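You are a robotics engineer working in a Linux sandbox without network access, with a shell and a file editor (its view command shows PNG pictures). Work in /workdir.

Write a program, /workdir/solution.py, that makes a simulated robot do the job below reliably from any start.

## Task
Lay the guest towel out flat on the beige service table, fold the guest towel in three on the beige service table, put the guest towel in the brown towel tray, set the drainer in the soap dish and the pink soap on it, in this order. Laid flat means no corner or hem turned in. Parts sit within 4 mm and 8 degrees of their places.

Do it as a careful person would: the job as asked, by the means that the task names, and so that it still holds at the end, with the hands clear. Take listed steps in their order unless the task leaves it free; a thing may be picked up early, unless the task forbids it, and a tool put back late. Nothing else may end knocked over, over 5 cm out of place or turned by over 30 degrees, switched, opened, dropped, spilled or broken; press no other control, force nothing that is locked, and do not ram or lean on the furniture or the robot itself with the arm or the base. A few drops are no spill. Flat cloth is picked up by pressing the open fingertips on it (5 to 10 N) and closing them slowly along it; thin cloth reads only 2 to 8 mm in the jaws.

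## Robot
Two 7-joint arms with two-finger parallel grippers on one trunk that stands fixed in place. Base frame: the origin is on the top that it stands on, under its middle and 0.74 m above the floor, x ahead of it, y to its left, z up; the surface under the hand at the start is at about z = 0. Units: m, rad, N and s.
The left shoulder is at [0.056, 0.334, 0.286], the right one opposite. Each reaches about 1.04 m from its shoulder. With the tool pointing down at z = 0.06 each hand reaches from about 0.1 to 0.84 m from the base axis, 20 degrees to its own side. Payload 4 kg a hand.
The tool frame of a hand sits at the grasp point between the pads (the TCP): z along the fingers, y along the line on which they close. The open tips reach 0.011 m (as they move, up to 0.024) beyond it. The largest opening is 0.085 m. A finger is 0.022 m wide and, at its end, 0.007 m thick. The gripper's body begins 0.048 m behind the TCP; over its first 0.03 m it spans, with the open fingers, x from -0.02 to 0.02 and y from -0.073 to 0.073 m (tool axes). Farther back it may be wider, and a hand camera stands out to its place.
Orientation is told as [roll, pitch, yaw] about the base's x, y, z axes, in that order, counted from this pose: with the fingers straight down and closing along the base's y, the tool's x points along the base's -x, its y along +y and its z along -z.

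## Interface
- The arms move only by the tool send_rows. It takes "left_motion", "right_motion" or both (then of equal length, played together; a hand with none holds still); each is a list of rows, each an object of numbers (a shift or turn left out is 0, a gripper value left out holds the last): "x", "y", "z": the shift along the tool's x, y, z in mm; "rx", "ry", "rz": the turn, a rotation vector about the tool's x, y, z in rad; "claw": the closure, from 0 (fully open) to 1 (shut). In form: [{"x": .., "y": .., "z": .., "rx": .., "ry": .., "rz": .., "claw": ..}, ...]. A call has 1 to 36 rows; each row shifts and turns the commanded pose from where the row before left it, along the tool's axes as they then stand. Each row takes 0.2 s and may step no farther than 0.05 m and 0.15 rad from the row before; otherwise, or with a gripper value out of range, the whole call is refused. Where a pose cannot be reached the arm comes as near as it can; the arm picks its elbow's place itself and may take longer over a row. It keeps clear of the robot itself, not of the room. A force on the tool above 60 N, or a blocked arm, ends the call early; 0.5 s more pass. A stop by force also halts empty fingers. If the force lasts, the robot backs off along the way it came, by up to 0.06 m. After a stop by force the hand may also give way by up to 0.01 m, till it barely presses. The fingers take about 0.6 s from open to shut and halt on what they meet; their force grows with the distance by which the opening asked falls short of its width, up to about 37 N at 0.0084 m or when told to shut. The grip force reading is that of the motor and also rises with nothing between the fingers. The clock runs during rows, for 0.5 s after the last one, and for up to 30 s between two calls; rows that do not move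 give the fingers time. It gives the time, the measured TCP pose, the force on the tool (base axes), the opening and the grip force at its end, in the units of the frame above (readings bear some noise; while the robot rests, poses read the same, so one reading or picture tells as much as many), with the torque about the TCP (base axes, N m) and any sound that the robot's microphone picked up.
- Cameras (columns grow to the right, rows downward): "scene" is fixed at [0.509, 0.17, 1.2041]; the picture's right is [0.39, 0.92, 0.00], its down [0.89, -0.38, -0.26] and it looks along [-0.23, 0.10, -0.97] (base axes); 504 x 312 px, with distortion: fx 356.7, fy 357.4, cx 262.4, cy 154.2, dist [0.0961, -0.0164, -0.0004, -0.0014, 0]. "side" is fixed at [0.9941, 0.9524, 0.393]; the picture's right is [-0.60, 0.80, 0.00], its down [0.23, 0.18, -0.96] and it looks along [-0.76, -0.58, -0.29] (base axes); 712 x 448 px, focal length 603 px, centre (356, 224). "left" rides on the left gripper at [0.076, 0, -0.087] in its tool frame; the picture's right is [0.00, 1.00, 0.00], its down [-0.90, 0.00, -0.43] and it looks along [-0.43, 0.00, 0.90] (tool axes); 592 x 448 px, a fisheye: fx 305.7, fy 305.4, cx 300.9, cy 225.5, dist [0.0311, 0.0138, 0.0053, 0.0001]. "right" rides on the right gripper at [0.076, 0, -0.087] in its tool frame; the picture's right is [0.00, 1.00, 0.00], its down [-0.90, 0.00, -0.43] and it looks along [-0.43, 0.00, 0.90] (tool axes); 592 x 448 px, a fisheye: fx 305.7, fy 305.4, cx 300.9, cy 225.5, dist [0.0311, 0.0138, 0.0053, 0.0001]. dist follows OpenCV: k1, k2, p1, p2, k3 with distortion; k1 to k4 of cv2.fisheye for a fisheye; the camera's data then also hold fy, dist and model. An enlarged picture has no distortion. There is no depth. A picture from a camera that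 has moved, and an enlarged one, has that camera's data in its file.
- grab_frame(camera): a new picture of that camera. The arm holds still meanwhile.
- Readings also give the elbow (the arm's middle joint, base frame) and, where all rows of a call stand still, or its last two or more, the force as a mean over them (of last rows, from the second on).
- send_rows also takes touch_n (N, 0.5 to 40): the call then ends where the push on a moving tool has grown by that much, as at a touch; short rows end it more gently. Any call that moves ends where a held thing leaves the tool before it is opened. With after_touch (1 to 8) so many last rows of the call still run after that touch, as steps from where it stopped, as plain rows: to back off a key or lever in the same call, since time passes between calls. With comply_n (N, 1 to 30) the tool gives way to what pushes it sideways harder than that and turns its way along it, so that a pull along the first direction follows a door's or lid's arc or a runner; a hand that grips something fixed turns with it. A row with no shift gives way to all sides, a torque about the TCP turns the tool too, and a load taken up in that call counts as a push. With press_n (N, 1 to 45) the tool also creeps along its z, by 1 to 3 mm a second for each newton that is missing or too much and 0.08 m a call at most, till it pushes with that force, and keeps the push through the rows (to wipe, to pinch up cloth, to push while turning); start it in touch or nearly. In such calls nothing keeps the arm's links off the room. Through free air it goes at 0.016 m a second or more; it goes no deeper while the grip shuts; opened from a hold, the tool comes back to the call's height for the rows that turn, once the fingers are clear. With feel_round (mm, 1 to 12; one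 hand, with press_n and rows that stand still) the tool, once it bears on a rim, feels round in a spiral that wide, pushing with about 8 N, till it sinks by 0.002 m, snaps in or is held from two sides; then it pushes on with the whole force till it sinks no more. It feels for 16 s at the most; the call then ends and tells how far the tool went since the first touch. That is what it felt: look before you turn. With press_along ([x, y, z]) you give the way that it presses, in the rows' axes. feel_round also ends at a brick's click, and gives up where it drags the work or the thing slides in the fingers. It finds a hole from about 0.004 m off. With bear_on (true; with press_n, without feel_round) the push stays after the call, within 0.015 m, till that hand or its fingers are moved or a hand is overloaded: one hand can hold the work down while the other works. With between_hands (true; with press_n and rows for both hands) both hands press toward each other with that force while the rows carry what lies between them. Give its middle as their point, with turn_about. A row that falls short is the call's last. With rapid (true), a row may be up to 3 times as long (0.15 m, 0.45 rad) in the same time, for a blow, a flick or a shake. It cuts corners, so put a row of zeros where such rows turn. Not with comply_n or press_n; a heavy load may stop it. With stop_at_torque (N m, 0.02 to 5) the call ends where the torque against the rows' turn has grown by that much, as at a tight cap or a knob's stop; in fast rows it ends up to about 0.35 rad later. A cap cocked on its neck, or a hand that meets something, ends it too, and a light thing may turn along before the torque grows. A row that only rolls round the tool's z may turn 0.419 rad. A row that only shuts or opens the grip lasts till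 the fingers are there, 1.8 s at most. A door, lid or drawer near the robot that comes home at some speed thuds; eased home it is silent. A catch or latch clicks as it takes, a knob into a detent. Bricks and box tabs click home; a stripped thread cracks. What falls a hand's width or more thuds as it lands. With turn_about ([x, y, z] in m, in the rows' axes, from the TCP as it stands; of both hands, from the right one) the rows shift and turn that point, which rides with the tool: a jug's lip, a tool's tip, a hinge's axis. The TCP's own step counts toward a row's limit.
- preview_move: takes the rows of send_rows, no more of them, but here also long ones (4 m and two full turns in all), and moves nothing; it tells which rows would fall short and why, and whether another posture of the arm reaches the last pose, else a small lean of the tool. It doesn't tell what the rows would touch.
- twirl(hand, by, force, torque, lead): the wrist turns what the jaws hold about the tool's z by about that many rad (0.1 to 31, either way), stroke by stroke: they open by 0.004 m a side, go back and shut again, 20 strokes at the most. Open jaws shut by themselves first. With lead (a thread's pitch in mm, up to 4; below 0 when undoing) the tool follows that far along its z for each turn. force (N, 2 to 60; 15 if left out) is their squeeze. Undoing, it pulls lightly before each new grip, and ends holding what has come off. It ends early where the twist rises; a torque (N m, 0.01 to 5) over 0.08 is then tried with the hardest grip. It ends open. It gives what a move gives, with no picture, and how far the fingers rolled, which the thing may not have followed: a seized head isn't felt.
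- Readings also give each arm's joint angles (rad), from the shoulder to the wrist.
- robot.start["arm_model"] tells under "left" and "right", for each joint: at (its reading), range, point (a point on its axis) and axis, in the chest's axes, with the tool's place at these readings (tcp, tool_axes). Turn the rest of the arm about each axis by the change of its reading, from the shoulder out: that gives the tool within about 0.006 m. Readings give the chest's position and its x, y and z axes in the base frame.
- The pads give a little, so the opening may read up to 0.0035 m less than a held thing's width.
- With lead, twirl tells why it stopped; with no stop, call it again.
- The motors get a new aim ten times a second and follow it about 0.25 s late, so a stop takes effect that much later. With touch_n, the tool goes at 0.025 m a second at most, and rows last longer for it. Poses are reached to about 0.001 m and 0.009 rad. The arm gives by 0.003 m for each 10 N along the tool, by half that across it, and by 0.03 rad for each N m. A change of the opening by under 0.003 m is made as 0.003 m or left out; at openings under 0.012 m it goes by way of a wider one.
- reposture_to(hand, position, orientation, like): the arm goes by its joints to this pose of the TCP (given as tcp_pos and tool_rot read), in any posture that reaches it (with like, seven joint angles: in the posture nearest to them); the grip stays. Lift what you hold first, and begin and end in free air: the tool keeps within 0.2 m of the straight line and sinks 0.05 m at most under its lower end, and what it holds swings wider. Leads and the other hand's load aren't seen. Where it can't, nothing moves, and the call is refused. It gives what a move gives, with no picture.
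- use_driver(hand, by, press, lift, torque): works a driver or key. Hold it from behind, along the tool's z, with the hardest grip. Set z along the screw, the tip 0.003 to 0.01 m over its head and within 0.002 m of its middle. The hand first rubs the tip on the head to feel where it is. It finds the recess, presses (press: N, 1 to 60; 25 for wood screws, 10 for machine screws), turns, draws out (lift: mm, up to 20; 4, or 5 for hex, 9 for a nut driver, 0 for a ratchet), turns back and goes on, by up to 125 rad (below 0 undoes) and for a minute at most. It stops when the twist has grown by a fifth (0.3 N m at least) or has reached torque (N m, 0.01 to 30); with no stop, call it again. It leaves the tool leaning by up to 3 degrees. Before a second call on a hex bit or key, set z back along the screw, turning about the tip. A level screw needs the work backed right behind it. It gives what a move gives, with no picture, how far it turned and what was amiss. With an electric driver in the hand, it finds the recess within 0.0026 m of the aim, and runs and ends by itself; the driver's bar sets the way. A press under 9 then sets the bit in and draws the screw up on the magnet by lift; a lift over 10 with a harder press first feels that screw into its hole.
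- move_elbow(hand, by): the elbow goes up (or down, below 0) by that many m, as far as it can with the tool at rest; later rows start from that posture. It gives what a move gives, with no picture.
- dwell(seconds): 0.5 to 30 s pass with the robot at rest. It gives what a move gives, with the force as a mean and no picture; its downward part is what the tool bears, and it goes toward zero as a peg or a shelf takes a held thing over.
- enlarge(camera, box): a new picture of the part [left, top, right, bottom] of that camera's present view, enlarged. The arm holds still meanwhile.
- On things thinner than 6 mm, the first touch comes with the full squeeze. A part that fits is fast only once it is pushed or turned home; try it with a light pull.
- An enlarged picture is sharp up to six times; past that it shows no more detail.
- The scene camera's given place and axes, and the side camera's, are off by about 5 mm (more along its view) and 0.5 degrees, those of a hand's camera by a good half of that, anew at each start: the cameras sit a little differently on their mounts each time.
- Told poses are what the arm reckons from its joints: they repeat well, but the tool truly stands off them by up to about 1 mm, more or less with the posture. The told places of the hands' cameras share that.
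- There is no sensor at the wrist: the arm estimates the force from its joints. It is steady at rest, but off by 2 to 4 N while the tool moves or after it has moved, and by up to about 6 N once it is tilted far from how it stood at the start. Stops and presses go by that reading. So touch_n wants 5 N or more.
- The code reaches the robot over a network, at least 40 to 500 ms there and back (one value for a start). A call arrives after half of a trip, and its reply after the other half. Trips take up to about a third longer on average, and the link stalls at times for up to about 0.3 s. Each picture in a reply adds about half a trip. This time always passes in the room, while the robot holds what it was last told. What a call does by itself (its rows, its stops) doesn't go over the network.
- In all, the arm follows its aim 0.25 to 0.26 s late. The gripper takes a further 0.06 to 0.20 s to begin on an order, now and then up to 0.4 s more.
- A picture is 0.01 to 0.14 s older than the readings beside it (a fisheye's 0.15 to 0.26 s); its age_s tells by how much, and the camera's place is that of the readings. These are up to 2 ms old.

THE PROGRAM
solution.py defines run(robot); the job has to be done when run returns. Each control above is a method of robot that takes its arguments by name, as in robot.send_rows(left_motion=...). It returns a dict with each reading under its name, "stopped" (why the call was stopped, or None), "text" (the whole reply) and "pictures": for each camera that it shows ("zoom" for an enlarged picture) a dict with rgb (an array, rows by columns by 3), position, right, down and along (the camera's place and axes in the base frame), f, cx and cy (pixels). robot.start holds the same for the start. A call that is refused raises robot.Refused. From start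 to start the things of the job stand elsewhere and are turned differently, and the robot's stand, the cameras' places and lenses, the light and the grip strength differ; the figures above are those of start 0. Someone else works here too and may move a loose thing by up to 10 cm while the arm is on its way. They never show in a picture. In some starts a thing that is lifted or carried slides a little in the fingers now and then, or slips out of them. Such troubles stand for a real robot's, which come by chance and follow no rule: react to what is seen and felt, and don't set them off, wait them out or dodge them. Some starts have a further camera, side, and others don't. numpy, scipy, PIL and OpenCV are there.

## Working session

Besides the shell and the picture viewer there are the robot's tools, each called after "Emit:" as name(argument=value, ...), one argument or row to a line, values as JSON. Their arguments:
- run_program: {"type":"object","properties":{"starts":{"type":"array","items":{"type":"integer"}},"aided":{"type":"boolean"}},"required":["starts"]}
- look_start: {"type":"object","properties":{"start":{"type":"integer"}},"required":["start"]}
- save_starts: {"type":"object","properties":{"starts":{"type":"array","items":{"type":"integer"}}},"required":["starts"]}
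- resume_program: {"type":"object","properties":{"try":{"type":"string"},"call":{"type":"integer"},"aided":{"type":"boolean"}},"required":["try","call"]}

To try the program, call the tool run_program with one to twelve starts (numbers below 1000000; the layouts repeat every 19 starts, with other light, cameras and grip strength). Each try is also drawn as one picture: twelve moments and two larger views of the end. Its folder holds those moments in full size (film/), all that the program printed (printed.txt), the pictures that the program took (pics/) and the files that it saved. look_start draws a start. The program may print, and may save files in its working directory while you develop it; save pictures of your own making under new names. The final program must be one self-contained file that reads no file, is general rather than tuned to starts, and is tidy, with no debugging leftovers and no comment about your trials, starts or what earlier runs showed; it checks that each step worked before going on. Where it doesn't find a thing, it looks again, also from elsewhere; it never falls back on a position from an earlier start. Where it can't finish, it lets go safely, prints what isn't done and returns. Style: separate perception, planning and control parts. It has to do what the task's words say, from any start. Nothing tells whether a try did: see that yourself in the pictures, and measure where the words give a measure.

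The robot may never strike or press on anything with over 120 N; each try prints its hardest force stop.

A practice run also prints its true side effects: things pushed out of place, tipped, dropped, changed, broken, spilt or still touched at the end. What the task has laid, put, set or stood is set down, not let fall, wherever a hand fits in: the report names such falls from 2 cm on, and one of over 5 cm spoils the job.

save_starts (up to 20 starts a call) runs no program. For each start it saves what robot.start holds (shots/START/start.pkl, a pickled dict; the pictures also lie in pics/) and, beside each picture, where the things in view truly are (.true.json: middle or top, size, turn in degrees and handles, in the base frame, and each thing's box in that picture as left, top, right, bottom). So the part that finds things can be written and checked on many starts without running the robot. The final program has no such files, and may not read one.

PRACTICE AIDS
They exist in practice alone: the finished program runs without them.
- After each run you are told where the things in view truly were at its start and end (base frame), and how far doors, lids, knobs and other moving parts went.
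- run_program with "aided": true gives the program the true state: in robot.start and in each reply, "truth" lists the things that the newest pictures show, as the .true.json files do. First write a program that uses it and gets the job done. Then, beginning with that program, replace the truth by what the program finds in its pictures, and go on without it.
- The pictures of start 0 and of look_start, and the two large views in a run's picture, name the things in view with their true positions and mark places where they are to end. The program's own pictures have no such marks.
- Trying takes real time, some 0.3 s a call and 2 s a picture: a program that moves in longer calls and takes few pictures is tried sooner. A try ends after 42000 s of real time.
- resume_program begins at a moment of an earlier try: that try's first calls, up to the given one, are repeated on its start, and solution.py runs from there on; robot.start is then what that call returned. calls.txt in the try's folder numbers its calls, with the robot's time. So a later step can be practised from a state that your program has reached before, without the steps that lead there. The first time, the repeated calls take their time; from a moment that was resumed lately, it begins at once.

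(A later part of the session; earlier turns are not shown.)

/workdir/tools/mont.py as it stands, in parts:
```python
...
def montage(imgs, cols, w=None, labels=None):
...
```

```bash
cd /workdir && cat src/40_job.py dev/dbg.py dev/r2.py dev/r3.py dev/r4.py
```

```text
# ======================================================================================
# The job
# ======================================================================================

def flat_corners(outline):
    """The four corners, if the silhouette is the whole rectangle with no corner or hem turned in."""
    tips = outline.tips()
    if len(tips) < 4 or outline.area < 0.96 * TOWEL_LENGTH * TOWEL_WIDTH:
        return None
    corners = [min(tips, key=lambda tip: norm(tip.place - corner)) for corner in outline.box.corners()]
    places = np.array([tip.place for tip in corners])
    sides = norm(places - np.roll(places, -1, 0)) / ([TOWEL_LENGTH, TOWEL_WIDTH] * 2)
    crisp = all(abs(tip.angle - math.pi / 2) < 0.25 and tip.bluntness < 0.0065 for tip in corners)
    return places if crisp and 0.963 < sides.min() and sides.max() < 1.08 else None


class Job:
    def __init__(self, robot):
        self.hands, self.things = Hands(robot), {}
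        self.planner = Planner(self.hands, self.things)
        self.towel_region, self.last_held, self.areas = None, np.zeros((0, 2)), []

    def get_ready(self):
        for hand in HANDS[::-1]:
            self.hands.reposture(hand, rest_pose(hand), self.planner.rest_joints[hand])

    def look_at(self, points):
        plan = self.planner.look(points)
        if plan is None:
            raise Setback("found no place to look from")
        self.hands.move(plan["approach"])
        return self.view(*plan["camera"])

    def view(self, camera):
        return View(self.hands.picture(camera))

    def see_towel(self):
        for attempt in range(4):
            outline = Outline.find(self.look_at(ring(self.towel_region.corners(0.03 + 0.03 * attempt), 0.04)))
            if outline is None:
                outline = Outline.find(self.view("scene"))
            elif outline.whole:
                self.towel_region = outline.box
                return outline
            if outline is not None:
                self.towel_region = outline.box
        raise Setback("the towel is not in sight")

    def take_hold(self, outline, grips, make_plan):
        """Look closely at each grip, pinch and lift. Returns the plan to go on with, or None."""
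        plan = make_plan(grips)
        if plan is None:
            return None
        self.hands.move(plan["approach"])
        if self.things["tub"].distance(grips[0].spot) > 0:
            shifts = [outline.shift_to(Outline.find(self.view(hand)), grip.spot) for hand, grip in zip(plan["touch"], grips)]
            if any(shift is None for shift in shifts):
                raise Setback("the towel is not where it was seen")
            plan = shifted_plan(plan, dict(zip(plan["touch"], shifts)))
        holders = list(plan["touch"])
        self.hands.move(plan["descend"])
        for hand in holders:
            self.hands.feel({hand: altered(plan["touch"][hand], z=-0.012)})
        if any(self.hands.place(hand)[Z] > 0.035 for hand in holders):
            raise Setback("a finger landed on something hard")
        self.hands.pinch(holders)
        self.hands.tighten(holders)
        self.hands.move(plan["lift"])
        if not all(map(self.hands.holds, holders)):
            raise Setback("a pinch came up empty")
        return plan

    def set_down(self, plan):
        self.hands.move(plan["carry"])
        self.last_held = np.array([self.hands.place(hand)[XY] for hand in plan["carry"]])
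        self.hands.move({hand: poses[0] for hand, poses in plan["release"].items()})
        self.hands.move({hand: poses[1:] for hand, poses in plan["release"].items()})

    def let_go(self):
        """Set down what is held as well as can be, open the hands and bring them to rest."""
        hands = self.hands

        def lower():
            holders = [hand for hand in HANDS if hands.holds(hand) and hands.aim[hand][Z] > HOVER]
            if holders:
                hands.move({h: air_pose(h, hands.aim[h][XY], HOVER, hands.aim[h][YAW], 0.0) for h in holders})

        def rise():
            hands.move({h: altered(p, z=max(p[Z], HOVER + 0.03)) for h, p in hands.aim.items()})

        for step in (lower, lambda: hands.set_gap(HANDS, 0.05), rise, self.get_ready):
            with contextlib.suppress(Setback):
                step()

    def holds_for(self, towel):
        tub = self.things["tub"]
        yield from bunch_holds(towel, tub.centre, tub.angle)
        stuck = len(self.areas) >= 4 and max(self.areas[-3:]) < 1.05 * max(self.areas[:-3])
        if stuck:
            self.areas = []
        else:
            yield from pair_holds(towel, self.last_held)[:14]
        yield from tip_holds(towel, self.last_held)
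        yield from bunch_holds(towel, towel.centre, towel.box.angle)

    def pull_taut(self, hold, plan):
        """Part the hands till the towel is taut; the distance tells how it hangs."""
        if all(map(self.hands.holds, HANDS)):
            self.hands.feel(plan["pull"], force=7.0)
        holders = [hand for hand in HANDS if self.hands.holds(hand)]
        if not holders:
            raise Slip("the towel slipped out of the fingers")
        taut = norm(self.hands.place("left") - self.hands.place("right")) - 0.006
        for span in (taut, min(taut, hold.span)):
            hold = Hold((), span, hang_for(span), neat=True) if len(holders) == 2 else ONE_HANDED
            plan = self.planner.lay_held(holders, hold, self.planner.places_for(hold))
            if plan is not None:
                if len(holders) == 1:
                    self.hands.move(plan["approach"])
                self.hands.move(plan["hoist"])
                return hold, plan
        raise Setback("found no way to lay the towel down")

    def spread(self, towel):
        self.areas.append(towel.area)
        for hold in self.holds_for(towel):
            plan = self.take_hold(towel, hold.grips, lambda grips: self.planner.lay(hold, self.planner.places_for(hold)))
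            if plan is not None:
                self.hands.move(plan["hoist"])
                if hold.slack or not all(map(self.hands.holds, plan["hoist"])):
                    hold, plan = self.pull_taut(hold, plan)
                self.set_down(plan)
                way = unit(sum(poses[-1, XY] - poses[-2, XY] for poses in plan["carry"].values()))
                self.towel_region = Box(self.last_held.mean(0) + way * (GATHERED - hold.hang) / 2, bearing(way),
                                        hold.hang + GATHERED, 2 * hold.footprint[0, 1])
                return
        raise Setback("found no way to take hold of the towel")

    def lay_flat(self, tries=12):
        for _ in range(tries):
            try:
                towel = self.see_towel()
                if flat_corners(towel) is not None:
                    return towel
                self.spread(towel)
            except Setback as setback:
                print("Trying again:", setback)
                self.let_go()


import os, time, json
np.set_printoptions(precision=3, suppress=True, linewidth=170)
T0 = time.time()
START = int(os.getcwd().split('start')[-1]) if 'start' in os.getcwd() else -1
TRUTH = {}
def note_truth(reply):
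    T = reply.get('truth') or []
    for t in (T['things'] if isinstance(T, dict) else T): TRUTH[t['name']] = t
_call0 = Hands._call
CALLS = [0]
def _call(self, name, **kw):
    reply = _call0(self, name, **kw); CALLS[0] += 1; note_truth(reply); return reply
Hands._call = _call
def log(*a):
    with open('log.txt', 'a') as f: print(*a, file=f)
def true_boxes():
    out = {}
    for n, t in TRUTH.items():
        if n=='laundry tub': out['tub']=Box(np.array(t['centre'][:2]),math.radians(t['yaw']-90),0.26,0.135,0.065)
        if n=='towel tray': out['towel tray']=Box(np.array(t['top'][:2]),math.radians(t['yaw']-90),0.35,0.23,0.022)
        if n=='soap tray': out['soap tray']=Box(np.array(t['centre'][:2]),math.radians(t['yaw']),0.26,0.14,0.012)
        for a,b in (('soap dish','dish'),('soap drainer','drainer'),('guest soap','soap')):
            if n==a: out[b]=Box(np.array(t['centre'][:2]),math.radians(t['yaw']),*SIZES[b][:2],t.get('foot_top_z',[0,0.004+SIZES[b][2]])[1])
    return out
LAST = {}
def top_picture(view, centre, half=0.3, res=0.0015):
    n = int(2*half/res); X, Y = np.meshgrid(centre[0]+half-res*np.arange(n), centre[1]+half-res*np.arange(n), indexing='ij')
    im = view.sample(view.rgb, np.stack([X, Y, 0*X+0.005], -1))[..., ::-1].astype(np.uint8).copy()
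    return im, lambda p: (int(round((centre[1]+half-p[1])/res)), int(round((centre[0]+half-p[0])/res)))
_view0, _see0, _take0, _pinch0, _feel0, _send0 = Job.view, Job.see_towel, Job.take_hold, Hands.pinch, Hands.feel, Hands._send
import pickle
def _view(self, camera):
    LAST['view'] = _view0(self, camera); LAST['camera'] = camera; return LAST['view']
def save_top():
    cv2.imwrite(f"top_{LAST['n']:02d}.jpg", LAST['im'])
def keep(*a):
    with open('data.pkl', 'ab') as f: pickle.dump(a, f)
ZOOM = False
def _see(self, *a, **k):
    o = _see0(self, *a, **k); t = TRUTH.get('guest towel', {}); C = np.array(t.get('own_corners', np.zeros((4,3)))); LAST['C'] = C
    log(f"[{CALLS[0]}] t={self.hands.reading['t']} wall={time.time()-T0:.0f} area {o.area:.4f} box {o.box.length:.3f}x{o.box.width:.3f}", 'open', t.get('lies_open'), 'top', t.get('top_z'), 'sides', norm(C-np.roll(C,-1,0)), 'cz', C[:,2], 'FLAT' if flat_corners(o) is not None else '')
    LAST['im'], LAST['px'] = top_picture(LAST['view'], o.box.centre); LAST['n'] = LAST.get('n', -1)+1
    for k, c in enumerate(C):
        if t: cv2.circle(LAST['im'], LAST['px'](c), 3, (0,0,255), -1); cv2.putText(LAST['im'], str(k), LAST['px'](c+[0.005,-0.005,0]), 0, 0.45, (0,0,255), 1)
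    cv2.putText(LAST['im'], f"s{START} #{CALLS[0]} {t.get('lies_open','')} {o.box.length:.3f}x{o.box.width:.3f}", (4,16), 0, 0.55, (0,0,0), 2)
    keep('see', CALLS[0], LAST['n'], t, self.last_held, o.points)
    for tip in o.tips():
        cv2.putText(LAST['im'], f"{tip.crispness:.1f}"[1:], LAST['px'](tip.place-0.02*tip.inward+[-0.006,0.01]), 0, 0.5, (255,0,0), 2)
        if ZOOM and LAST['n'] > 0 and tip.angle < 2.0:
            px = LAST['view'].project(at_height(tip.place + 0.02*tip.inward + 0.045*np.array([(1,1),(1,-1),(-1,1),(-1,-1)]), 0.005))
            try: self.hands.enlargement(LAST['camera'], np.clip(np.r_[px.min(0), px.max(0)], 0, [591,447,591,447])); keep('zoom', CALLS[0], tip.place, tip.inward)
            except Setback as e: log('   zoom', e)
    save_top(); return o
def _take(self, outline, grips, make_plan, *a, **k):
    def made(g):
        t = time.process_time(); plan = make_plan(g)
        if plan is None: log('     no plan', [x.spot for x in g])
        else:
            for x in g: cv2.line(LAST['im'], LAST['px'](x.spot-x.gap/2*normal(heading(x.along))), LAST['px'](x.spot+x.gap/2*normal(heading(x.along))), (255,0,255) if 'pull' in plan else (0,255,255), 2)
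            save_top(); log('     plan cpu', round(time.process_time()-t, 1), 'corner dist', [norm(LAST['C'][:, :2]-x.spot).min().round(3).item() for x in g], {h[0]: (p[0,:6], plan['carry'][h][-1,:6]) for h, p in plan['touch'].items()})
        return plan
    try:
        plan = _take0(self, outline, grips, made, *a, **k)
        if plan: log('     lifted', [(self.hands.opening(h), self.hands.reading[h+'_grasp_force']) for h in plan['touch']])
        return plan
    except Setback as e:
        log('     SETBACK', e, {h: self.hands.opening(h) for h in HANDS}); raise
def _pinch(self, hands, *a, **k):
    z = [round(self.place(h)[Z],4) for h in hands]; t = self.reading['t']; _pinch0(self, hands, *a, **k)
    log(f'     pinch [{CALLS[0]}] touch z', *z, 'dt', round(self.reading['t']-t,1), [(float(self.place(h)[Z].round(4)), self.opening(h), self.reading[h+'_grasp_force']) for h in hands])
def _feel(self, ends, *a, **k):
    d = norm(self.place('left')-self.place('right')); r = _feel0(self, ends, *a, **k)
    if min(np.atleast_2d(p)[-1][Z] for p in ends.values()) > 0.1:
        log(f'     pull [{CALLS[0]}] {d:.3f} ->', norm(self.place('left')-self.place('right')).round(3), self.reading['stopped'], [(self.opening(h), self.reading[h+'_wrist_force']) for h in HANDS])
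    return r
def _send(self, rows, **k):
    op = {h: self.opening(h) for h in rows if self.aim[h][GAP] == 0 and rows[h][-1][GAP] > 0}
    if op: log(f'     release [{CALLS[0]}]', op)
    r = _send0(self, rows, **k); miss = max(norm(p[-1][:3]-self.place(h)) for h, p in rows.items())
    if not k and (r['stopped'] or miss > 0.004): log(f'     !! [{CALLS[0]}] miss {miss:.3f}', r['stopped'], {h: (p[-1], self.opening(h), self.reading[h+'_wrist_force']) for h, p in rows.items()}, r['text'][:160].replace('\n', ' | '))
    return r
Job.view, Job.see_towel, Job.take_hold, Hands.pinch, Hands.feel, Hands._send = _view, _see, _take, _pinch, _feel, _send
_tight0 = Hands.tighten
def _tight(self, hands):
    c = CALLS[0]; t = self.reading['t']; _tight0(self, hands)
    if CALLS[0] > c: log('     tighten dt', round(self.reading['t']-t,1), [(self.opening(h), self.reading[h+'_grasp_force']) for h in hands])
Hands.tighten = _tight
def side_shot(job, point, name, r=0.06):
    if 'side' not in job.hands.robot.start['pictures']: return
    px = View(job.hands.robot.start['pictures']['side']).project(np.asarray(point)); w = 36
    try: p = job.hands.enlargement('side', np.clip(np.r_[px-[w,0.7*w], px+[w,0.7*w]], 0, [711,447,711,447]))
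    except Setback: return
    cv2.imwrite(name+'.jpg', cv2.resize(np.asarray(p['rgb'])[..., ::-1], (360, 252), interpolation=cv2.INTER_AREA))
def end_corners(o, angle):
    """corners of the end from which `angle` points into the towel, anticlockwise"""
    a = nearest_turn(o.box.angle, angle, math.pi/2); way = heading(a); u, v = o.points @ way, o.points @ normal(way)
    lo, hi = np.percentile(u, [3, 97]); want = [lo*way + s*normal(way) for s in (v.max(), v.min())]
    tips = o.tips(); P = [min((t.place for t in tips), key=lambda p: norm(p-w)) for w in want]
    return [p if norm(p-w) < 0.03 else w for p, w in zip(P, want)], hi-lo
ZOOM = True
def end_corners(o, angle):
    """corners of the end from which `angle` points into the towel, anticlockwise"""
    a = nearest_turn(o.box.angle, angle, math.pi/2); way = heading(a); u, v = o.points @ way, o.points @ normal(way)
    lo, hi = np.percentile(u, [3, 97]); want = [lo*way + s*normal(way) for s in (v.max(), v.min())]
    tips = o.tips(); P = [min((t.place for t in tips), key=lambda p: norm(p-w)) for w in want]
    return [p if norm(p-w) < 0.03 else w for p, w in zip(P, want)], hi-lo
def do_fold(job, o, angle, reach, one):
    (a, b), length = end_corners(o, angle); al = unit(b-a)
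    grips = (Grip((a+b)/2+0.02*normal(al), bearing(al), 1),) if one else edge_grips(a, b)
    E = reach(length); before = LAST['C']
    plan = job.take_hold(o, grips, lambda g: job.planner.fold(g, E-2*GATHERED))
    if plan is None: return None
    job.set_down(plan); o2 = job.see_towel()
    F = Box((a+b)/2, bearing(normal(al)), 1, 1)
    log('  FOLD length', round(length,3), 'E', round(E,3), 'before', F.local(before).round(3).tolist(), 'after', F.local(LAST['C']).round(3).tolist(), 'sil', np.percentile(F.local(o2.points)[:,0],[3,97]))
    return o2
def run(robot):
    global FOLD_ARCH, FOLD_HEIGHT, FOLD_TILT, FOLD_GAP, FOLD_SWEEP, ZOOM
    note_truth(robot.start)
    job = Job(robot); job.get_ready(); job.view('scene'); job.things.update(true_boxes())
    job.towel_region = job.things['tub']
    o = job.lay_flat(10); print('flat', o is not None, LAST['n'], CALLS[0])
    if o is None: return
    ZOOM = False
    v = [(0,.06,.018,0,.05,0),(0,.06,.022,.5,.025,.03),(1,.06,.018,0,.05,0),(0,.09,.018,0,.05,.03)][STARTS.index(START) % 4]
    one, FOLD_ARCH, FOLD_HEIGHT, FOLD_TILT, FOLD_GAP, FOLD_SWEEP = v; log('VARIANT', v)
    try:
        angle = nearest_turn(o.box.angle, 0.0)
        o1 = do_fold(job, o, angle, lambda l: 0.288, one) or do_fold(job, o, angle, lambda l: 0.288, 1)
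        FOLD_HEIGHT += 0.005
        o2 = do_fold(job, o1, angle+math.pi, lambda l: l-0.01, one) or do_fold(job, o1, angle+math.pi, lambda l: l-0.01, 1)
        tray = job.things['towel tray']; ang = tray.angle+np.array([0,1])*math.pi
        for a in (angle+math.pi/2, angle-math.pi/2):
            (p, q), l = end_corners(o2, a); al = unit(q-p)
            hold = Hold((Grip((p+q)/2+0.025*normal(al), bearing(al), 1, 0.06),), 0, 0.27-GATHERED, neat=True, drag=0.02, drop=0.025, pile=0.035)
            plan = job.take_hold(o2, hold.grips, lambda g: job.planner.lay(hold, (tray.centre+(hold.hang-GATHERED)/2*heading(ang), ang, np.zeros(2)), 0.004))
            if plan: break
        job.hands.move(plan['hoist']); job.view('scene'); job.set_down(plan); job.towel_region = tray; o3 = job.see_towel()
        log('  TRAY', tray.local(LAST['C']).round(3).tolist(), tray.local(o3.points).min(0), tray.local(o3.points).max(0))
    except Setback as e:
        print('setback', e); job.let_go(); job.see_towel()
STARTS = [1,2,3,4,5,7,9,10,12,14,16,18]
# pinch gap, depth, tilt, release gap, height, sweep
VAR = [(.05,.02,.5,.025,.022,.03),(.05,.02,.25,.04,.028,.03),(.05,.02,0,.06,.04,.03),(.04,.01,0,.05,.02,.02),(.04,.01,.3,.03,.022,.03),(.034,.006,0,.05,.02,.02)]
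def do_fold(job, o, angle, reach, v, extra=0.0):
    global FOLD_PINCH, FOLD_HEIGHT, FOLD_TILT, FOLD_GAP, FOLD_SWEEP
    old = FOLD_PINCH, FOLD_TILT, FOLD_GAP, FOLD_HEIGHT, FOLD_SWEEP
    FOLD_PINCH, depth, FOLD_TILT, FOLD_GAP, FOLD_HEIGHT, FOLD_SWEEP = VAR[v]; FOLD_HEIGHT += extra
    try:
        (a, b), length = end_corners(o, angle); al = unit(b-a); g = depth+FOLD_PINCH/2
        grips = tuple(replace(x, spot=x.spot+(depth-CORNER_DEPTH)*normal(al), gap=FOLD_PINCH) for x in edge_grips(a, b))
        E = reach(length); before = LAST['C']
        plan = job.take_hold(o, grips, lambda _: job.planner.fold(grips, E-2*g))
        if plan is None: return None
        job.hands.move(plan['carry']); P = job.hands.place('left'); tag = f"side_{v}_{CALLS[0]:03d}"
        side_shot(job, P, tag+'a'); job.hands.move({h: p[0] for h, p in plan['release'].items()}); side_shot(job, P, tag+'b')
        job.hands.move({h: p[1:] for h, p in plan['release'].items()}); side_shot(job, P, tag+'c')
    finally:
        FOLD_PINCH, FOLD_TILT, FOLD_GAP, FOLD_HEIGHT, FOLD_SWEEP = old
    o2 = job.see_towel(); F = Box((a+b)/2, bearing(normal(al)), 1, 1); B = F.local(before); A = F.local(LAST['C']); k = np.argsort(B[:,0])
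    shift = (A-B)[k[2:], 0].mean(); sil = np.percentile(F.local(o2.points)[:,0],[3,97])
    log(f'  FOLD v{v} {"2nd" if extra else "1st"} dir {al[1]:.1f} E {E:.3f} err', ((A[k[:2],0]-shift-E)*1e3).round(), 'side', ((A-B)[k[:2],1]*1e3).round(), 'z', LAST['C'][k[:2],2], f'shift {shift:.3f} len {sil[1]-sil[0]:.3f} top', TRUTH['guest towel']['top_z'], 'lean', [norm(p[-1][LEAN]).round(1).item() for p in plan['carry'].values()])
    job.last_held = np.array([a, b]) + 0.13*normal(al)
    return o2
def run(robot):
    note_truth(robot.start)
    job = Job(robot); job.get_ready(); job.view('scene'); job.things.update(true_boxes())
    job.towel_region = job.things['tub']; i = STARTS.index(START); n = 0
    while time.time()-T0 < 3300:
        n0 = LAST.get('n', -1); o = job.lay_flat(7); print('flat', o is not None, LAST['n']-n0-1, CALLS[0], end='; ')
        if o is None: break
        try:
            angle = nearest_turn(o.box.angle, 0.0); v = (i+n) % 6; n += 1
            if VAR[v][2] == 0 and n % 2: angle += math.pi
            o1 = do_fold(job, o, angle, lambda l: 0.29, v) or do_fold(job, o, angle+math.pi, lambda l: 0.29, v)
            if o1 is None: break
        except Setback as e:
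            print('setback', v, e); job.let_go()
STARTS = [1,2,3,4,5,6,8,11,12,13,15,17]
PREV = {}
def shot(job, hand, tag, box=None):
    v = job.view(hand); keep('pic', tag, CALLS[0], hand, {k: dict(t) for k, t in TRUTH.items()}, job.hands.aim[hand].copy(), None)
    if box is not None:
        px = v.project(at_height(box.corners(0.02), box.top))
        job.hands.enlargement(hand, np.clip(np.r_[px.min(0), px.max(0)], 0, [591,447,591,447])); keep('zoom', tag, CALLS[0])
    T = {k: np.r_[t['centre'], t.get('yaw', 0) % 180 * 0, t.get('tilt', 0)] for k, t in TRUTH.items() if 'centre' in t}
    for k in T:
        if k in PREV and norm((T[k]-PREV[k])[:2]) > 0.004 and not (job.hands.holds(hand) and tag.split()[0] in k.split()[-1]): log('EVENT moved', k, 'at', tag, T[k]-PREV[k])
    PREV.update(T)
    if job.hands.holds(hand):
        k = 'soap drainer' if tag.startswith('drainer') else 'guest soap'; log('HELD', tag, (tool_axes(job.hands.aim[hand]).T @ (T[k][:3]-job.hands.place(hand))*1e3).round(), TRUTH[k]['tilt'], job.hands.reading[hand+'_grasp_force'])
    log(tag, CALLS[0], {k: (b.centre, round(math.degrees(b.angle))) for k, b in true_boxes().items() if k in ('dish','drainer','soap')})
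def close_look(job, box, yaws, hands=HANDS):
    lean = np.array([0, -0.15, 0.15, -0.3, 0.3]); opts = []
    for hand in hands:
        y = np.repeat(yaws(hand), 5); l = np.tile(lean, len(y)//5)
        P = viewing_pose(at_height(box.centre, box.top), CLOSE_VIEW, y, OPEN, l[:, None]*heading(y))
        opts.append(({'approach': job.planner._approach({hand: P}), 'camera': stage(**{hand: [P]})}, 3*np.abs(l)))
    plan = job.planner._choose(opts); job.hands.move(plan['approach']); return next(iter(plan['camera']))
def run(robot):
    try: run0(robot)
    except Setback as e: log("EVENT", e)
def run0(robot):
    note_truth(robot.start)
    job = Job(robot); H = job.hands; job.get_ready(); shot(job, 'left', 'rest'); shot(job, 'right', 'rest'); job.view('scene'); job.things.update(true_boxes())
    for n in ('towel tray', 'tub', 'soap tray'):
        plan = job.planner.look(ring(job.things[n].corners(0.04))); H.move(plan['approach']); shot(job, *plan['camera'], n)
    B = true_boxes()
    hand = close_look(job, B['dish'], lambda h: easy_yaw(h, B['dish'].centre)+np.array([math.pi/2])); shot(job, hand, 'cal1', true_boxes()['dish'])
    y = H.aim[hand][YAW]; close_look(job, B['dish'], lambda h: np.array([y-math.pi]), [hand]); shot(job, hand, 'cal2', true_boxes()['dish'])
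    for name, base, depth, top in (('drainer', 'dish', 0.013, 0.034), ('soap', 'drainer', 0.017, 0.051)):
        b = true_boxes()[name]
        close_look(job, b, lambda h: nearest_turn(b.angle, easy_yaw(h, b.centre))+np.array([0.0]), [hand]); shot(job, hand, name, true_boxes()[name])
        b = true_boxes()[name]; now = H.aim[hand]; yaw = nearest_turn(b.angle, now[YAW]); g = pose(b.centre, b.top-depth, yaw, b.width+0.016, now[LEAN])
        H.move({hand: [altered(g, z=b.top+0.02)]}); shot(job, hand, name+' over')
        H.move({hand: g}, 0.012); H.set_gap([hand], 0.0); log('  grip', H.opening(hand), H.reading[hand+'_grasp_force'], H.place(hand)-g[:3], H.reading[hand+'_wrist_force'])
        g = H.aim[hand].copy(); up = top+0.012-b.top; H.move({hand: altered(g, rise=up)}); shot(job, hand, name+' lifted')
        t = replace(true_boxes()[base], top=top); p = moved_with(g, b, t, nearest_turn(t.angle-b.angle, 0.0))
        v = viewing_pose(at_height(t.centre, t.top), 0.13, p[YAW], 0.0, p[LEAN]); H.move({hand: altered(v, z=p[Z]+0.012)}); shot(job, hand, name+' carried')
        t = replace(true_boxes()[base], top=top); p = moved_with(g, b, t, nearest_turn(t.angle-b.angle, 0.0))
        H.move({hand: altered(p, rise=0.01)}); shot(job, hand, name+' above')
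        r = H.feel({hand: altered(p, rise=-0.008)}); log('  touch', r, H.place(hand)-p[:3], H.reading[hand+'_wrist_force'])
        H.set_gap([hand], b.width+0.012); H.move({hand: altered(H.aim[hand], z=HOVER)})
        close_look(job, true_boxes()[base], lambda h: np.array([p[YAW]]), [hand]); shot(job, hand, name+' done', true_boxes()['dish'])
```

```bash
cd /workdir && cat dev/off.py dev/t11.py dev/t12.py dev/t3.py dev/t10.py dev/t9.py; ls tools runs shots; nproc; free -g
```

```text
import glob,json,sys,time,pickle
src=''.join(open(f).read() for f in sorted(glob.glob('/workdir/src/*.py'))); exec(compile(src,'sol','exec'))
np.set_printoptions(precision=3,suppress=True,linewidth=170)
def load(f):
    p=json.load(open(f[:-4]+'.json')); p['rgb']=cv2.imread(f)[:,:,::-1]; return View(p)
def boxes_from(T):
    out={}
    for t in T:
        n=t['name']
        if n=='laundry tub': out['tub']=Box(np.array(t['centre'][:2]),math.radians(t['yaw']-90),0.26,0.135,0.065)
        if n=='towel tray': out['towel tray']=Box(np.array(t['top'][:2]),math.radians(t['yaw']-90),0.35,0.23,0.022)
        if n=='soap tray': out['soap tray']=Box(np.array(t['centre'][:2]),math.radians(t['yaw']),0.26,0.14,0.012)
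        for a,b in (('soap dish','dish'),('soap drainer','drainer'),('guest soap','soap')):
            if n==a: out[b]=Box(np.array(t['centre'][:2]),math.radians(t['yaw']),*SIZES[b][:2],t.get('foot_top_z',[0,0.004+SIZES[b][2]])[1])
    return out
def truth(s):
    return boxes_from([t for f in glob.glob(f'/workdir/shots/{s}/pics/*.true.json') for t in json.load(open(f))['things']])
class FakeHands:
    def __init__(s,start):
        s.robot=type('R',(),{'start':start}); s.aim={h:rest_pose(h) for h in HANDS}; s.q={}
    def joints(s,h): return s.q[h]
def planner(s):
    h=FakeHands(pickle.load(open(f'/workdir/shots/{s}/start.pkl','rb'))); p=Planner(h,truth(s)); h.q=dict(p.rest_joints); return p
def outline_of(corners):
    P=ring(corners,0.001)
    if cross(P,np.roll(P,-1,0)).sum()<0: P=P[::-1]
    return Outline(P,np.ones(len(P),bool))
def items(f):
    with open(f,'rb') as h:
        while True:
            try: yield pickle.load(h)
            except EOFError: return
def looks(run,starts=None):
    """(start, call, truth, held, view) for each towel look"""
    for d in sorted(glob.glob(f'/workdir/runs/{run:03d}_*')):
        s=int(d.split('start')[-1])
        if starts and s not in starts: continue
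        calls=[l.split() for l in open(d+'/calls.txt') if l[0].isdigit()]
        grabs=[int(c[0]) for c in calls if c[3]=='grab_frame']
        F=[f for f in sorted(glob.glob(d+'/pics/*.png')) if not f.split('/')[-1].startswith('000') and 'zoom' not in f]
        for it in items(d+'/data.pkl'):
            if it[0]=='see': yield s,it[1],it[3],it[4],F[grabs.index(it[1])]
exec(open('/workdir/dev/off.py').read())
def pics(runs):
    for d in sorted(sum([glob.glob(f'/workdir/runs/{r:03d}_*') for r in runs],[])):
        calls=[l.split() for l in open(d+'/calls.txt') if l[0].isdigit()]
        grabs=[int(c[0]) for c in calls if c[3]=='grab_frame']
        F=[f for f in sorted(glob.glob(d+'/pics/*.png')) if not f.split('/')[-1].startswith('000') and 'zoom' not in f]
        for it in items(d+'/data.pkl'):
            if it[0]=='pic': yield d[14:],it[1],boxes_from(it[4].values()),it[5],F[grabs.index(it[2])]
if __name__=='__main__':
    R={}; off={}
    for d,tag,B,aim,f in pics([15,16]):
        names={'towel tray':['towel tray'],'soap tray':['soap tray','dish','drainer','soap'],'cal1':['dish'],'cal2':['dish'],'drainer':['drainer'],'drainer over':['drainer'],'soap':['soap'],'soap over':['soap'],'drainer done':['dish','drainer'],'soap done':['dish','drainer','soap'],'drainer carried':['dish'],'soap carried':['drainer']}.get(tag,[])
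        v=load(f)
        for n in names:
            b=B[n]; t=time.time(); r,sc=find_box(v,n,replace(b,centre=b.centre+0.02,angle=0),0.12); e=turned(r.centre-b.centre,-aim[YAW])*1e3
            if tag=='cal1': off[d]=(r.centre,e)
            if tag=='cal2': off[d]=turned((r.centre-off[d][0])/2,-aim[YAW])*1e3
            if tag[:3] in ('dra','soa') and tag!='soap tray' or tag=='cal2': e=e-off[d]
            R.setdefault((tag,n),[]).append((*e,math.degrees(nearest_turn(r.angle-b.angle,0)),sc,time.time()-t))
            if norm(e)>12 or sc<0.4: print('BAD',f[14:],tag,n,e,round(sc,2))
    for k,r in R.items():
        r=np.array(r); print(f'{k[0]:16s}{k[1]:11s} med',np.median(r[:,:3],0).round(1),'p90',np.percentile(np.abs(r[:,:3]),90,axis=0).round(1),'max',np.abs(r[:,:3]).max(0).round(1),'score',np.percentile(r[:,3],[0,10,50]).round(2),r[:,4].max().round(1))
    print(np.array(list(off.values())).T.round(1))
exec(open('/workdir/dev/t11.py').read().split("if __name__")[0])
sys.path.insert(0,'tools'); from mont import *
want=[a.split(':') for a in sys.argv[1:]]; ims=[]
for d,tag,B,aim,f in pics([15,16]):
    for w in want:
        if d.endswith(w[0]) and tag==w[1].replace('_',' '):
            n=w[2].replace('_',' '); v=load(f); b=B[n]; r,sc=find_box(v,n,b,0.02); h=0.7*b.length
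            g=at_height(b.centre+np.moveaxis(np.mgrid[-h:h:300j,-h:h:300j],0,-1),b.top)
            for im in (v.sample(v.rgb,g)[...,::-1].clip(0,255).astype(np.uint8).copy(),cv2.cvtColor((127*(1+v.sample(evidence(np.log(cv2.GaussianBlur(v.rgb,(0,0),0.8)+6),n),g))).astype(np.uint8),cv2.COLOR_GRAY2BGR)):
                cv2.polylines(im,[np.rint(((r.corners()-b.centre+h)/(2*h)*299)[:,::-1]).astype(np.int32)],True,(0,0,255),1); ims.append(im)
cv2.imwrite('view/m.jpg',montage(ims,6,300),[1,90])
exec(open('/workdir/dev/off.py').read())
def full_truth(s):
    B=truth(s)
    if 'dish' not in B:
        d,q=B['drainer'],B['soap']; B['dish']=Box(d.centre+0.094*unit(d.centre-q.centre),d.angle,0.11,0.07,0.02)
    return B
def pix(v,b,sc=0.7,local=None):
    g=(np.indices((9,9)).reshape(2,-1).T/8-0.5)*sc*[b.length,b.width] if local is None else local
    p=v.project(at_height(b.world(g),b.top)); ok=v.usable(p)
    if ok.mean()<0.9: return None
    p=np.rint(p[ok]).astype(int); return cv2.GaussianBlur(v.rgb,(0,0),0.8)[p[:,1],p[:,0]]
def chroma(c): c=np.log(c+8); return np.stack([c[...,0]-c[...,1],c[...,2]-c[...,1],c[...,1]],-1)
if __name__=='__main__':
    rows={}
    for d in sorted(glob.glob('/workdir/runs/01[345]_*')):
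        s=int(d.split('start')[-1]); B=full_truth(s)
        F=[f for f in sorted(glob.glob(d+'/pics/*.png')) if 'zoom' not in f and 'side' not in f and '000_' not in f]
        for f in F[:8]:
            v=load(f); ok=v.usable(np.moveaxis(np.indices(v.size),0,-1).transpose(1,0,2))
            ref=np.median(chroma(v.rgb)[ok],0)
            for n,b in B.items():
                loc=None
                if n=='soap tray': loc=np.array([(x,y) for x in np.linspace(-.11,.11,12) for y in (-.061,.061)]); b=replace(b,top=0.004)
                if n=='tub': continue
                c=pix(v,b,local=loc)
                if c is not None and ('scene' not in f or n!='towel tray'): rows.setdefault(n,[]).append(np.r_[np.median(chroma(c),0)-ref,np.median(chroma(c),0)])
            rows.setdefault('ref',[]).append(np.r_[ref,ref])
    for n,r in rows.items():
        print(n,len(r)); print(np.percentile(r,[3,10,50,90,97],axis=0).T.round(2))
exec(open('/workdir/dev/off.py').read())
for s in (1,5,8):
    p=planner(s); t=time.time(); c,a,k=p.flat_places(); i=k.argmin(); print(s,'flat',c[i],a[i],k[i],round(time.time()-t,1))
    o=outline_of(Box(c[i],a[i],0.45,0.27).corners())
    for name,H in (('pair',pair_holds(o,np.zeros((0,2)))[:3]),('tip',tip_holds(o,np.zeros((0,2)))[:2]),('bunch',bunch_holds(o,o.centre,0.3)[:1])):
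        for h in H:
            t=time.time(); pl=p.lay(h,p.places_for(h)); print('  ',name,pl is not None,round(time.time()-t,1),end=';')
    print()
    C=Box(c[i],a[i],0.45,0.27).corners()
    for q in ((1,2),(3,0)):
        for FOLD_TILT in (0,0.25,0.5):
            print('  fold',q,FOLD_TILT,p.fold(edge_grips(C[q[0]],C[q[1]]),0.2) is not None,end=';')
    FOLD_TILT=0
    print()
    # held
    h=pair_holds(o,np.zeros((0,2)))[0]; h=replace(h,neat=False); pl=p.lay(h,p.places_for(h))
    R=Rehearsal(p.arms,p.rest_joints,{x:rest_pose(x) for x in HANDS},[],1)
    for st in ('approach','descend','touch','lift','hoist'): R.play({x:v[None] for x,v in pl[st].items()})
    p.hands.aim={x:R.poses[x][0] for x in HANDS}; p.hands.q={x:R.joints[x][0] for x in HANDS}
    for holders,hold in ((list(HANDS),Hold((),h.span,hang_for(h.span),neat=True)),(['left'],ONE_HANDED),(['right'],ONE_HANDED)):
        t=time.time(); q=p.lay_held(holders,hold,p.places_for(hold)); print('  held',holders,q is not None and list(q),round(time.time()-t,1))
exec(open('/workdir/dev/off.py').read())
trace=[]; _play=Rehearsal.play
def play(self,paths): _play(self,paths); trace.append(len(self.alive))
Rehearsal.play=play; P={}
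for s,c,t,held,f in looks(int(sys.argv[1])):
    if c<10 or c>120 and s==12: continue
    o=Outline.find(load(f))
    if s not in P: P[s]=planner(s); P[s].flat_places()
    p=P[s]
    if flat_corners(o) is not None: continue
    for h in pair_holds(o,held)[:2]:
        pl=p.places_for(h); trace.clear()
        if p.lay(h,pl) is not None: break
        print(s,c,t['lies_open'],int(h.neat),round(h.span,2),[g.spot.round(2).tolist() for g in h.grips],'room',p.table().room(np.array([g.spot for g in h.grips])).round(2),trace)
runs:
002_start1
003_start1
004_start1
005_start1
006_start1
007_start1
008_start1
008_start2
009_start1
009_start16
009_start3
009_start7
010_start1
010_start2
010_start3
010_start7
011_start1
011_start10
011_start11
011_start12
011_start13
011_start14
011_start15
011_start2
011_start3
011_start4
011_start6
011_start7
012_start1
012_start14
012_start18
012_start2
012_start5
012_start7
013_start1
013_start10
013_start12
013_start14
013_start16
013_start18
013_start2
013_start3
013_start4
013_start5
013_start7
013_start9
014_start1
014_start11
014_start12
014_start13
014_start15
014_start17
014_start2
014_start3
014_start4
014_start5
014_start6
014_start8
015_start0
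015_start1
015_start2
015_start5
015_start8
015_start9
016_start19
016_start22
016_start23
016_start25
016_start26
016_start29
016_start30
016_start31
016_start33
016_start35
016_start37
016_start9

shots:
0
1
10
11
12
13
14
15
16
17
18
2
3
4
5
6
7
8
9

tools:
folds.py
mont.py
pics.py
top.py
tops.py
2
               total        used        free      shared  buff/cache   available
Mem:               3           0           3           0           0           3
Swap:              0           0           0
```

```bash
cd /workdir && cat tools/mont.py; python3 dev/t11.py; python3 - <<'E'
import sys,glob,cv2
sys.path.insert(0,'tools'); from mont import *
ims=[]
for d in sorted(glob.glob('runs/01[56]_*')):
    F=[f for f in sorted(glob.glob(d+'/pics/*scene.png')) if '000_' not in f]
    im=cv2.imread(F[0]); cv2.putText(im,d[5:],(5,20),0,0.6,(0,0,255),2); ims.append(im)
cv2.imwrite('view/m.jpg',montage(ims[:16],4,450),[1,88])
E
```

```text
import cv2, numpy as np
def montage(imgs, cols, w=None, labels=None):
    if w is None: w=imgs[0].shape[1]
    out=[]
    h=int(round(imgs[0].shape[0]*w/imgs[0].shape[1]))
    for k,im in enumerate(imgs):
        if im.ndim==2: im=cv2.cvtColor(im,cv2.COLOR_GRAY2BGR)
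        s=min(w/im.shape[1],h/im.shape[0])
        r=cv2.resize(im,(int(im.shape[1]*s),int(im.shape[0]*s)),interpolation=cv2.INTER_AREA if s<1 else cv2.INTER_CUBIC)
        c=np.zeros((h,w,3),np.uint8); c[:r.shape[0],:r.shape[1]]=r
        if labels is not None: cv2.putText(c,str(labels[k]),(4,16),0,0.5,(0,255,255),1)
        out.append(c)
    while len(out)%cols: out.append(np.zeros_like(out[0]))
    return np.vstack([np.hstack(out[i:i+cols]) for i in range(0,len(out),cols)])
BAD 015_start0/pics/035_left.png drainer carried dish [-9.482  0.741] 0.4
BAD 015_start1/pics/035_left.png drainer carried dish [-6.126  1.281] 0.35
BAD 015_start5/pics/035_left.png drainer carried dish [  -0.13  -188.589] 0.11
BAD 015_start5/pics/044_left.png drainer done dish [   0.058 -209.138] 0.45
BAD 015_start8/pics/035_left.png drainer carried dish [-10.811   1.594] 0.37
BAD 015_start9/pics/034_left.png drainer carried dish [-1.162  0.478] 0.4
BAD 016_start19/pics/042_left.png drainer done dish [-1.054  4.514] 0.34
BAD 016_start19/pics/049_left.png soap over soap [0.318 3.319] 0.36
BAD 016_start19/pics/064_left.png soap done dish [-4.396  4.262] 0.19
BAD 016_start23/pics/034_left.png drainer carried dish [-3.471 -0.212] 0.38
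BAD 016_start23/pics/056_left.png soap carried drainer [-0.724  2.074] 0.37
BAD 016_start25/pics/035_left.png drainer carried dish [-12.061   1.833] 0.41
BAD 016_start30/pics/035_left.png drainer carried dish [-7.777  1.806] 0.28
BAD 016_start33/pics/057_left.png soap carried drainer [0.923 0.46 ] 0.37
BAD 016_start35/pics/035_left.png drainer carried dish [-4.083  1.301] 0.39
BAD 016_start9/pics/034_left.png drainer carried dish [-5.763  0.558] 0.39
BAD 016_start9/pics/049_left.png soap over soap [-0.101 -0.419] 0.33
towel tray      towel tray  med [-0.  -2.2  0. ] p90 [7.2 6.7 0.8] max [8.1 7.2 1.1] score [0.87 0.93 0.94] 0.2
soap tray       soap tray   med [-1.1 -0.4 -0. ] p90 [2.8 3.5 0.5] max [4.5 6.7 0.6] score [0.55 0.68 0.74] 0.2
soap tray       dish        med [-0.8  0.2 -0. ] p90 [4.1 4.8 0.5] max [5.5 5.2 0.6] score [0.43 0.72 0.89] 0.1
soap tray       drainer     med [-0.5 -1.3 -0.1] p90 [2.8 3.1 0.3] max [4.  3.5 0.4] score [0.72 0.77 0.83] 0.1
soap tray       soap        med [-0.8 -0.9 -0.3] p90 [3.2 3.8 0.9] max [4.8 3.8 1.3] score [0.8  0.86 0.91] 0.1
cal1            dish        med [ 0.2 -1.2 -0. ] p90 [2.2 3.7 0.3] max [5.2 4.3 0.4] score [0.64 0.74 0.82] 0.1
cal2            dish        med [-0.1  0.1  0. ] p90 [0.8 1.3 0.3] max [0.9 1.4 0.6] score [0.81 0.91 0.97] 0.1
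drainer         drainer     med [-0.3  0.4  0.3] p90 [1.6 1.6 0.5] max [1.7 2.  0.7] score [0.76 0.77 0.88] 0.2
drainer over    drainer     med [ 0.3  0.6 -0.1] p90 [1.8 1.4 0.3] max [7.2 2.8 0.5] score [0.67 0.78 0.88] 0.2
drainer carried dish        med [-9.4  1.3 -0. ] p90 [11.3  2.   1.3] max [ 12.1 188.6  80.3] score [0.11 0.33 0.4 ] 0.2
drainer done    dish        med [-1.1  0.6  0.4] p90 [2.6 4.6 0.8] max [  5.  209.1  89.4] score [0.34 0.42 0.58] 0.2
drainer done    drainer     med [-0.1  0.4  0. ] p90 [1.1 2.1 0.5] max [2.  2.3 0.7] score [0.72 0.76 0.84] 0.1
soap            soap        med [-0.4  0.7 -0.1] p90 [1.2 1.4 0.3] max [1.2 1.4 0.7] score [0.81 0.84 0.91] 0.2
soap over       soap        med [ 0.2  0.6 -0.2] p90 [2.2 2.4 0.7] max [3.8 4.9 4.2] score [0.33 0.42 0.9 ] 0.2
soap carried    drainer     med [0.4 1.1 0.1] p90 [1.6 2.4 0.3] max [10.1  2.8  0.4] score [0.37 0.39 0.55] 0.2
soap done       dish        med [-1.5  0.6  0.3] p90 [3.8 1.7 0.6] max [5.7 4.3 0.7] score [0.19 0.5  0.62] 0.2
soap done       drainer     med [-0.5  1.  -0. ] p90 [0.9 2.3 0.4] max [1.5 2.5 0.5] score [0.54 0.56 0.6 ] 0.1
soap done       soap        med [ 0.1  0.8 -0.2] p90 [1.4 1.6 0.7] max [2.1 1.9 0.8] score [0.73 0.75 0.81] 0.1
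[[-1.4 -1.7  1.6  0.3 -1.  -1.6  4.3  0.9 -1.2  1.5  2.2 -0.6  2.3  0.2 -1.8 -1.   1.1 -1.4]
 [-1.   1.2 -0.8  0.9  1.5 -2.6  0.9 -2.6 -2.9 -1.7 -2.  -3.6 -0.6  1.5  0.2 -1.5 -2.2 -2.6]]
```

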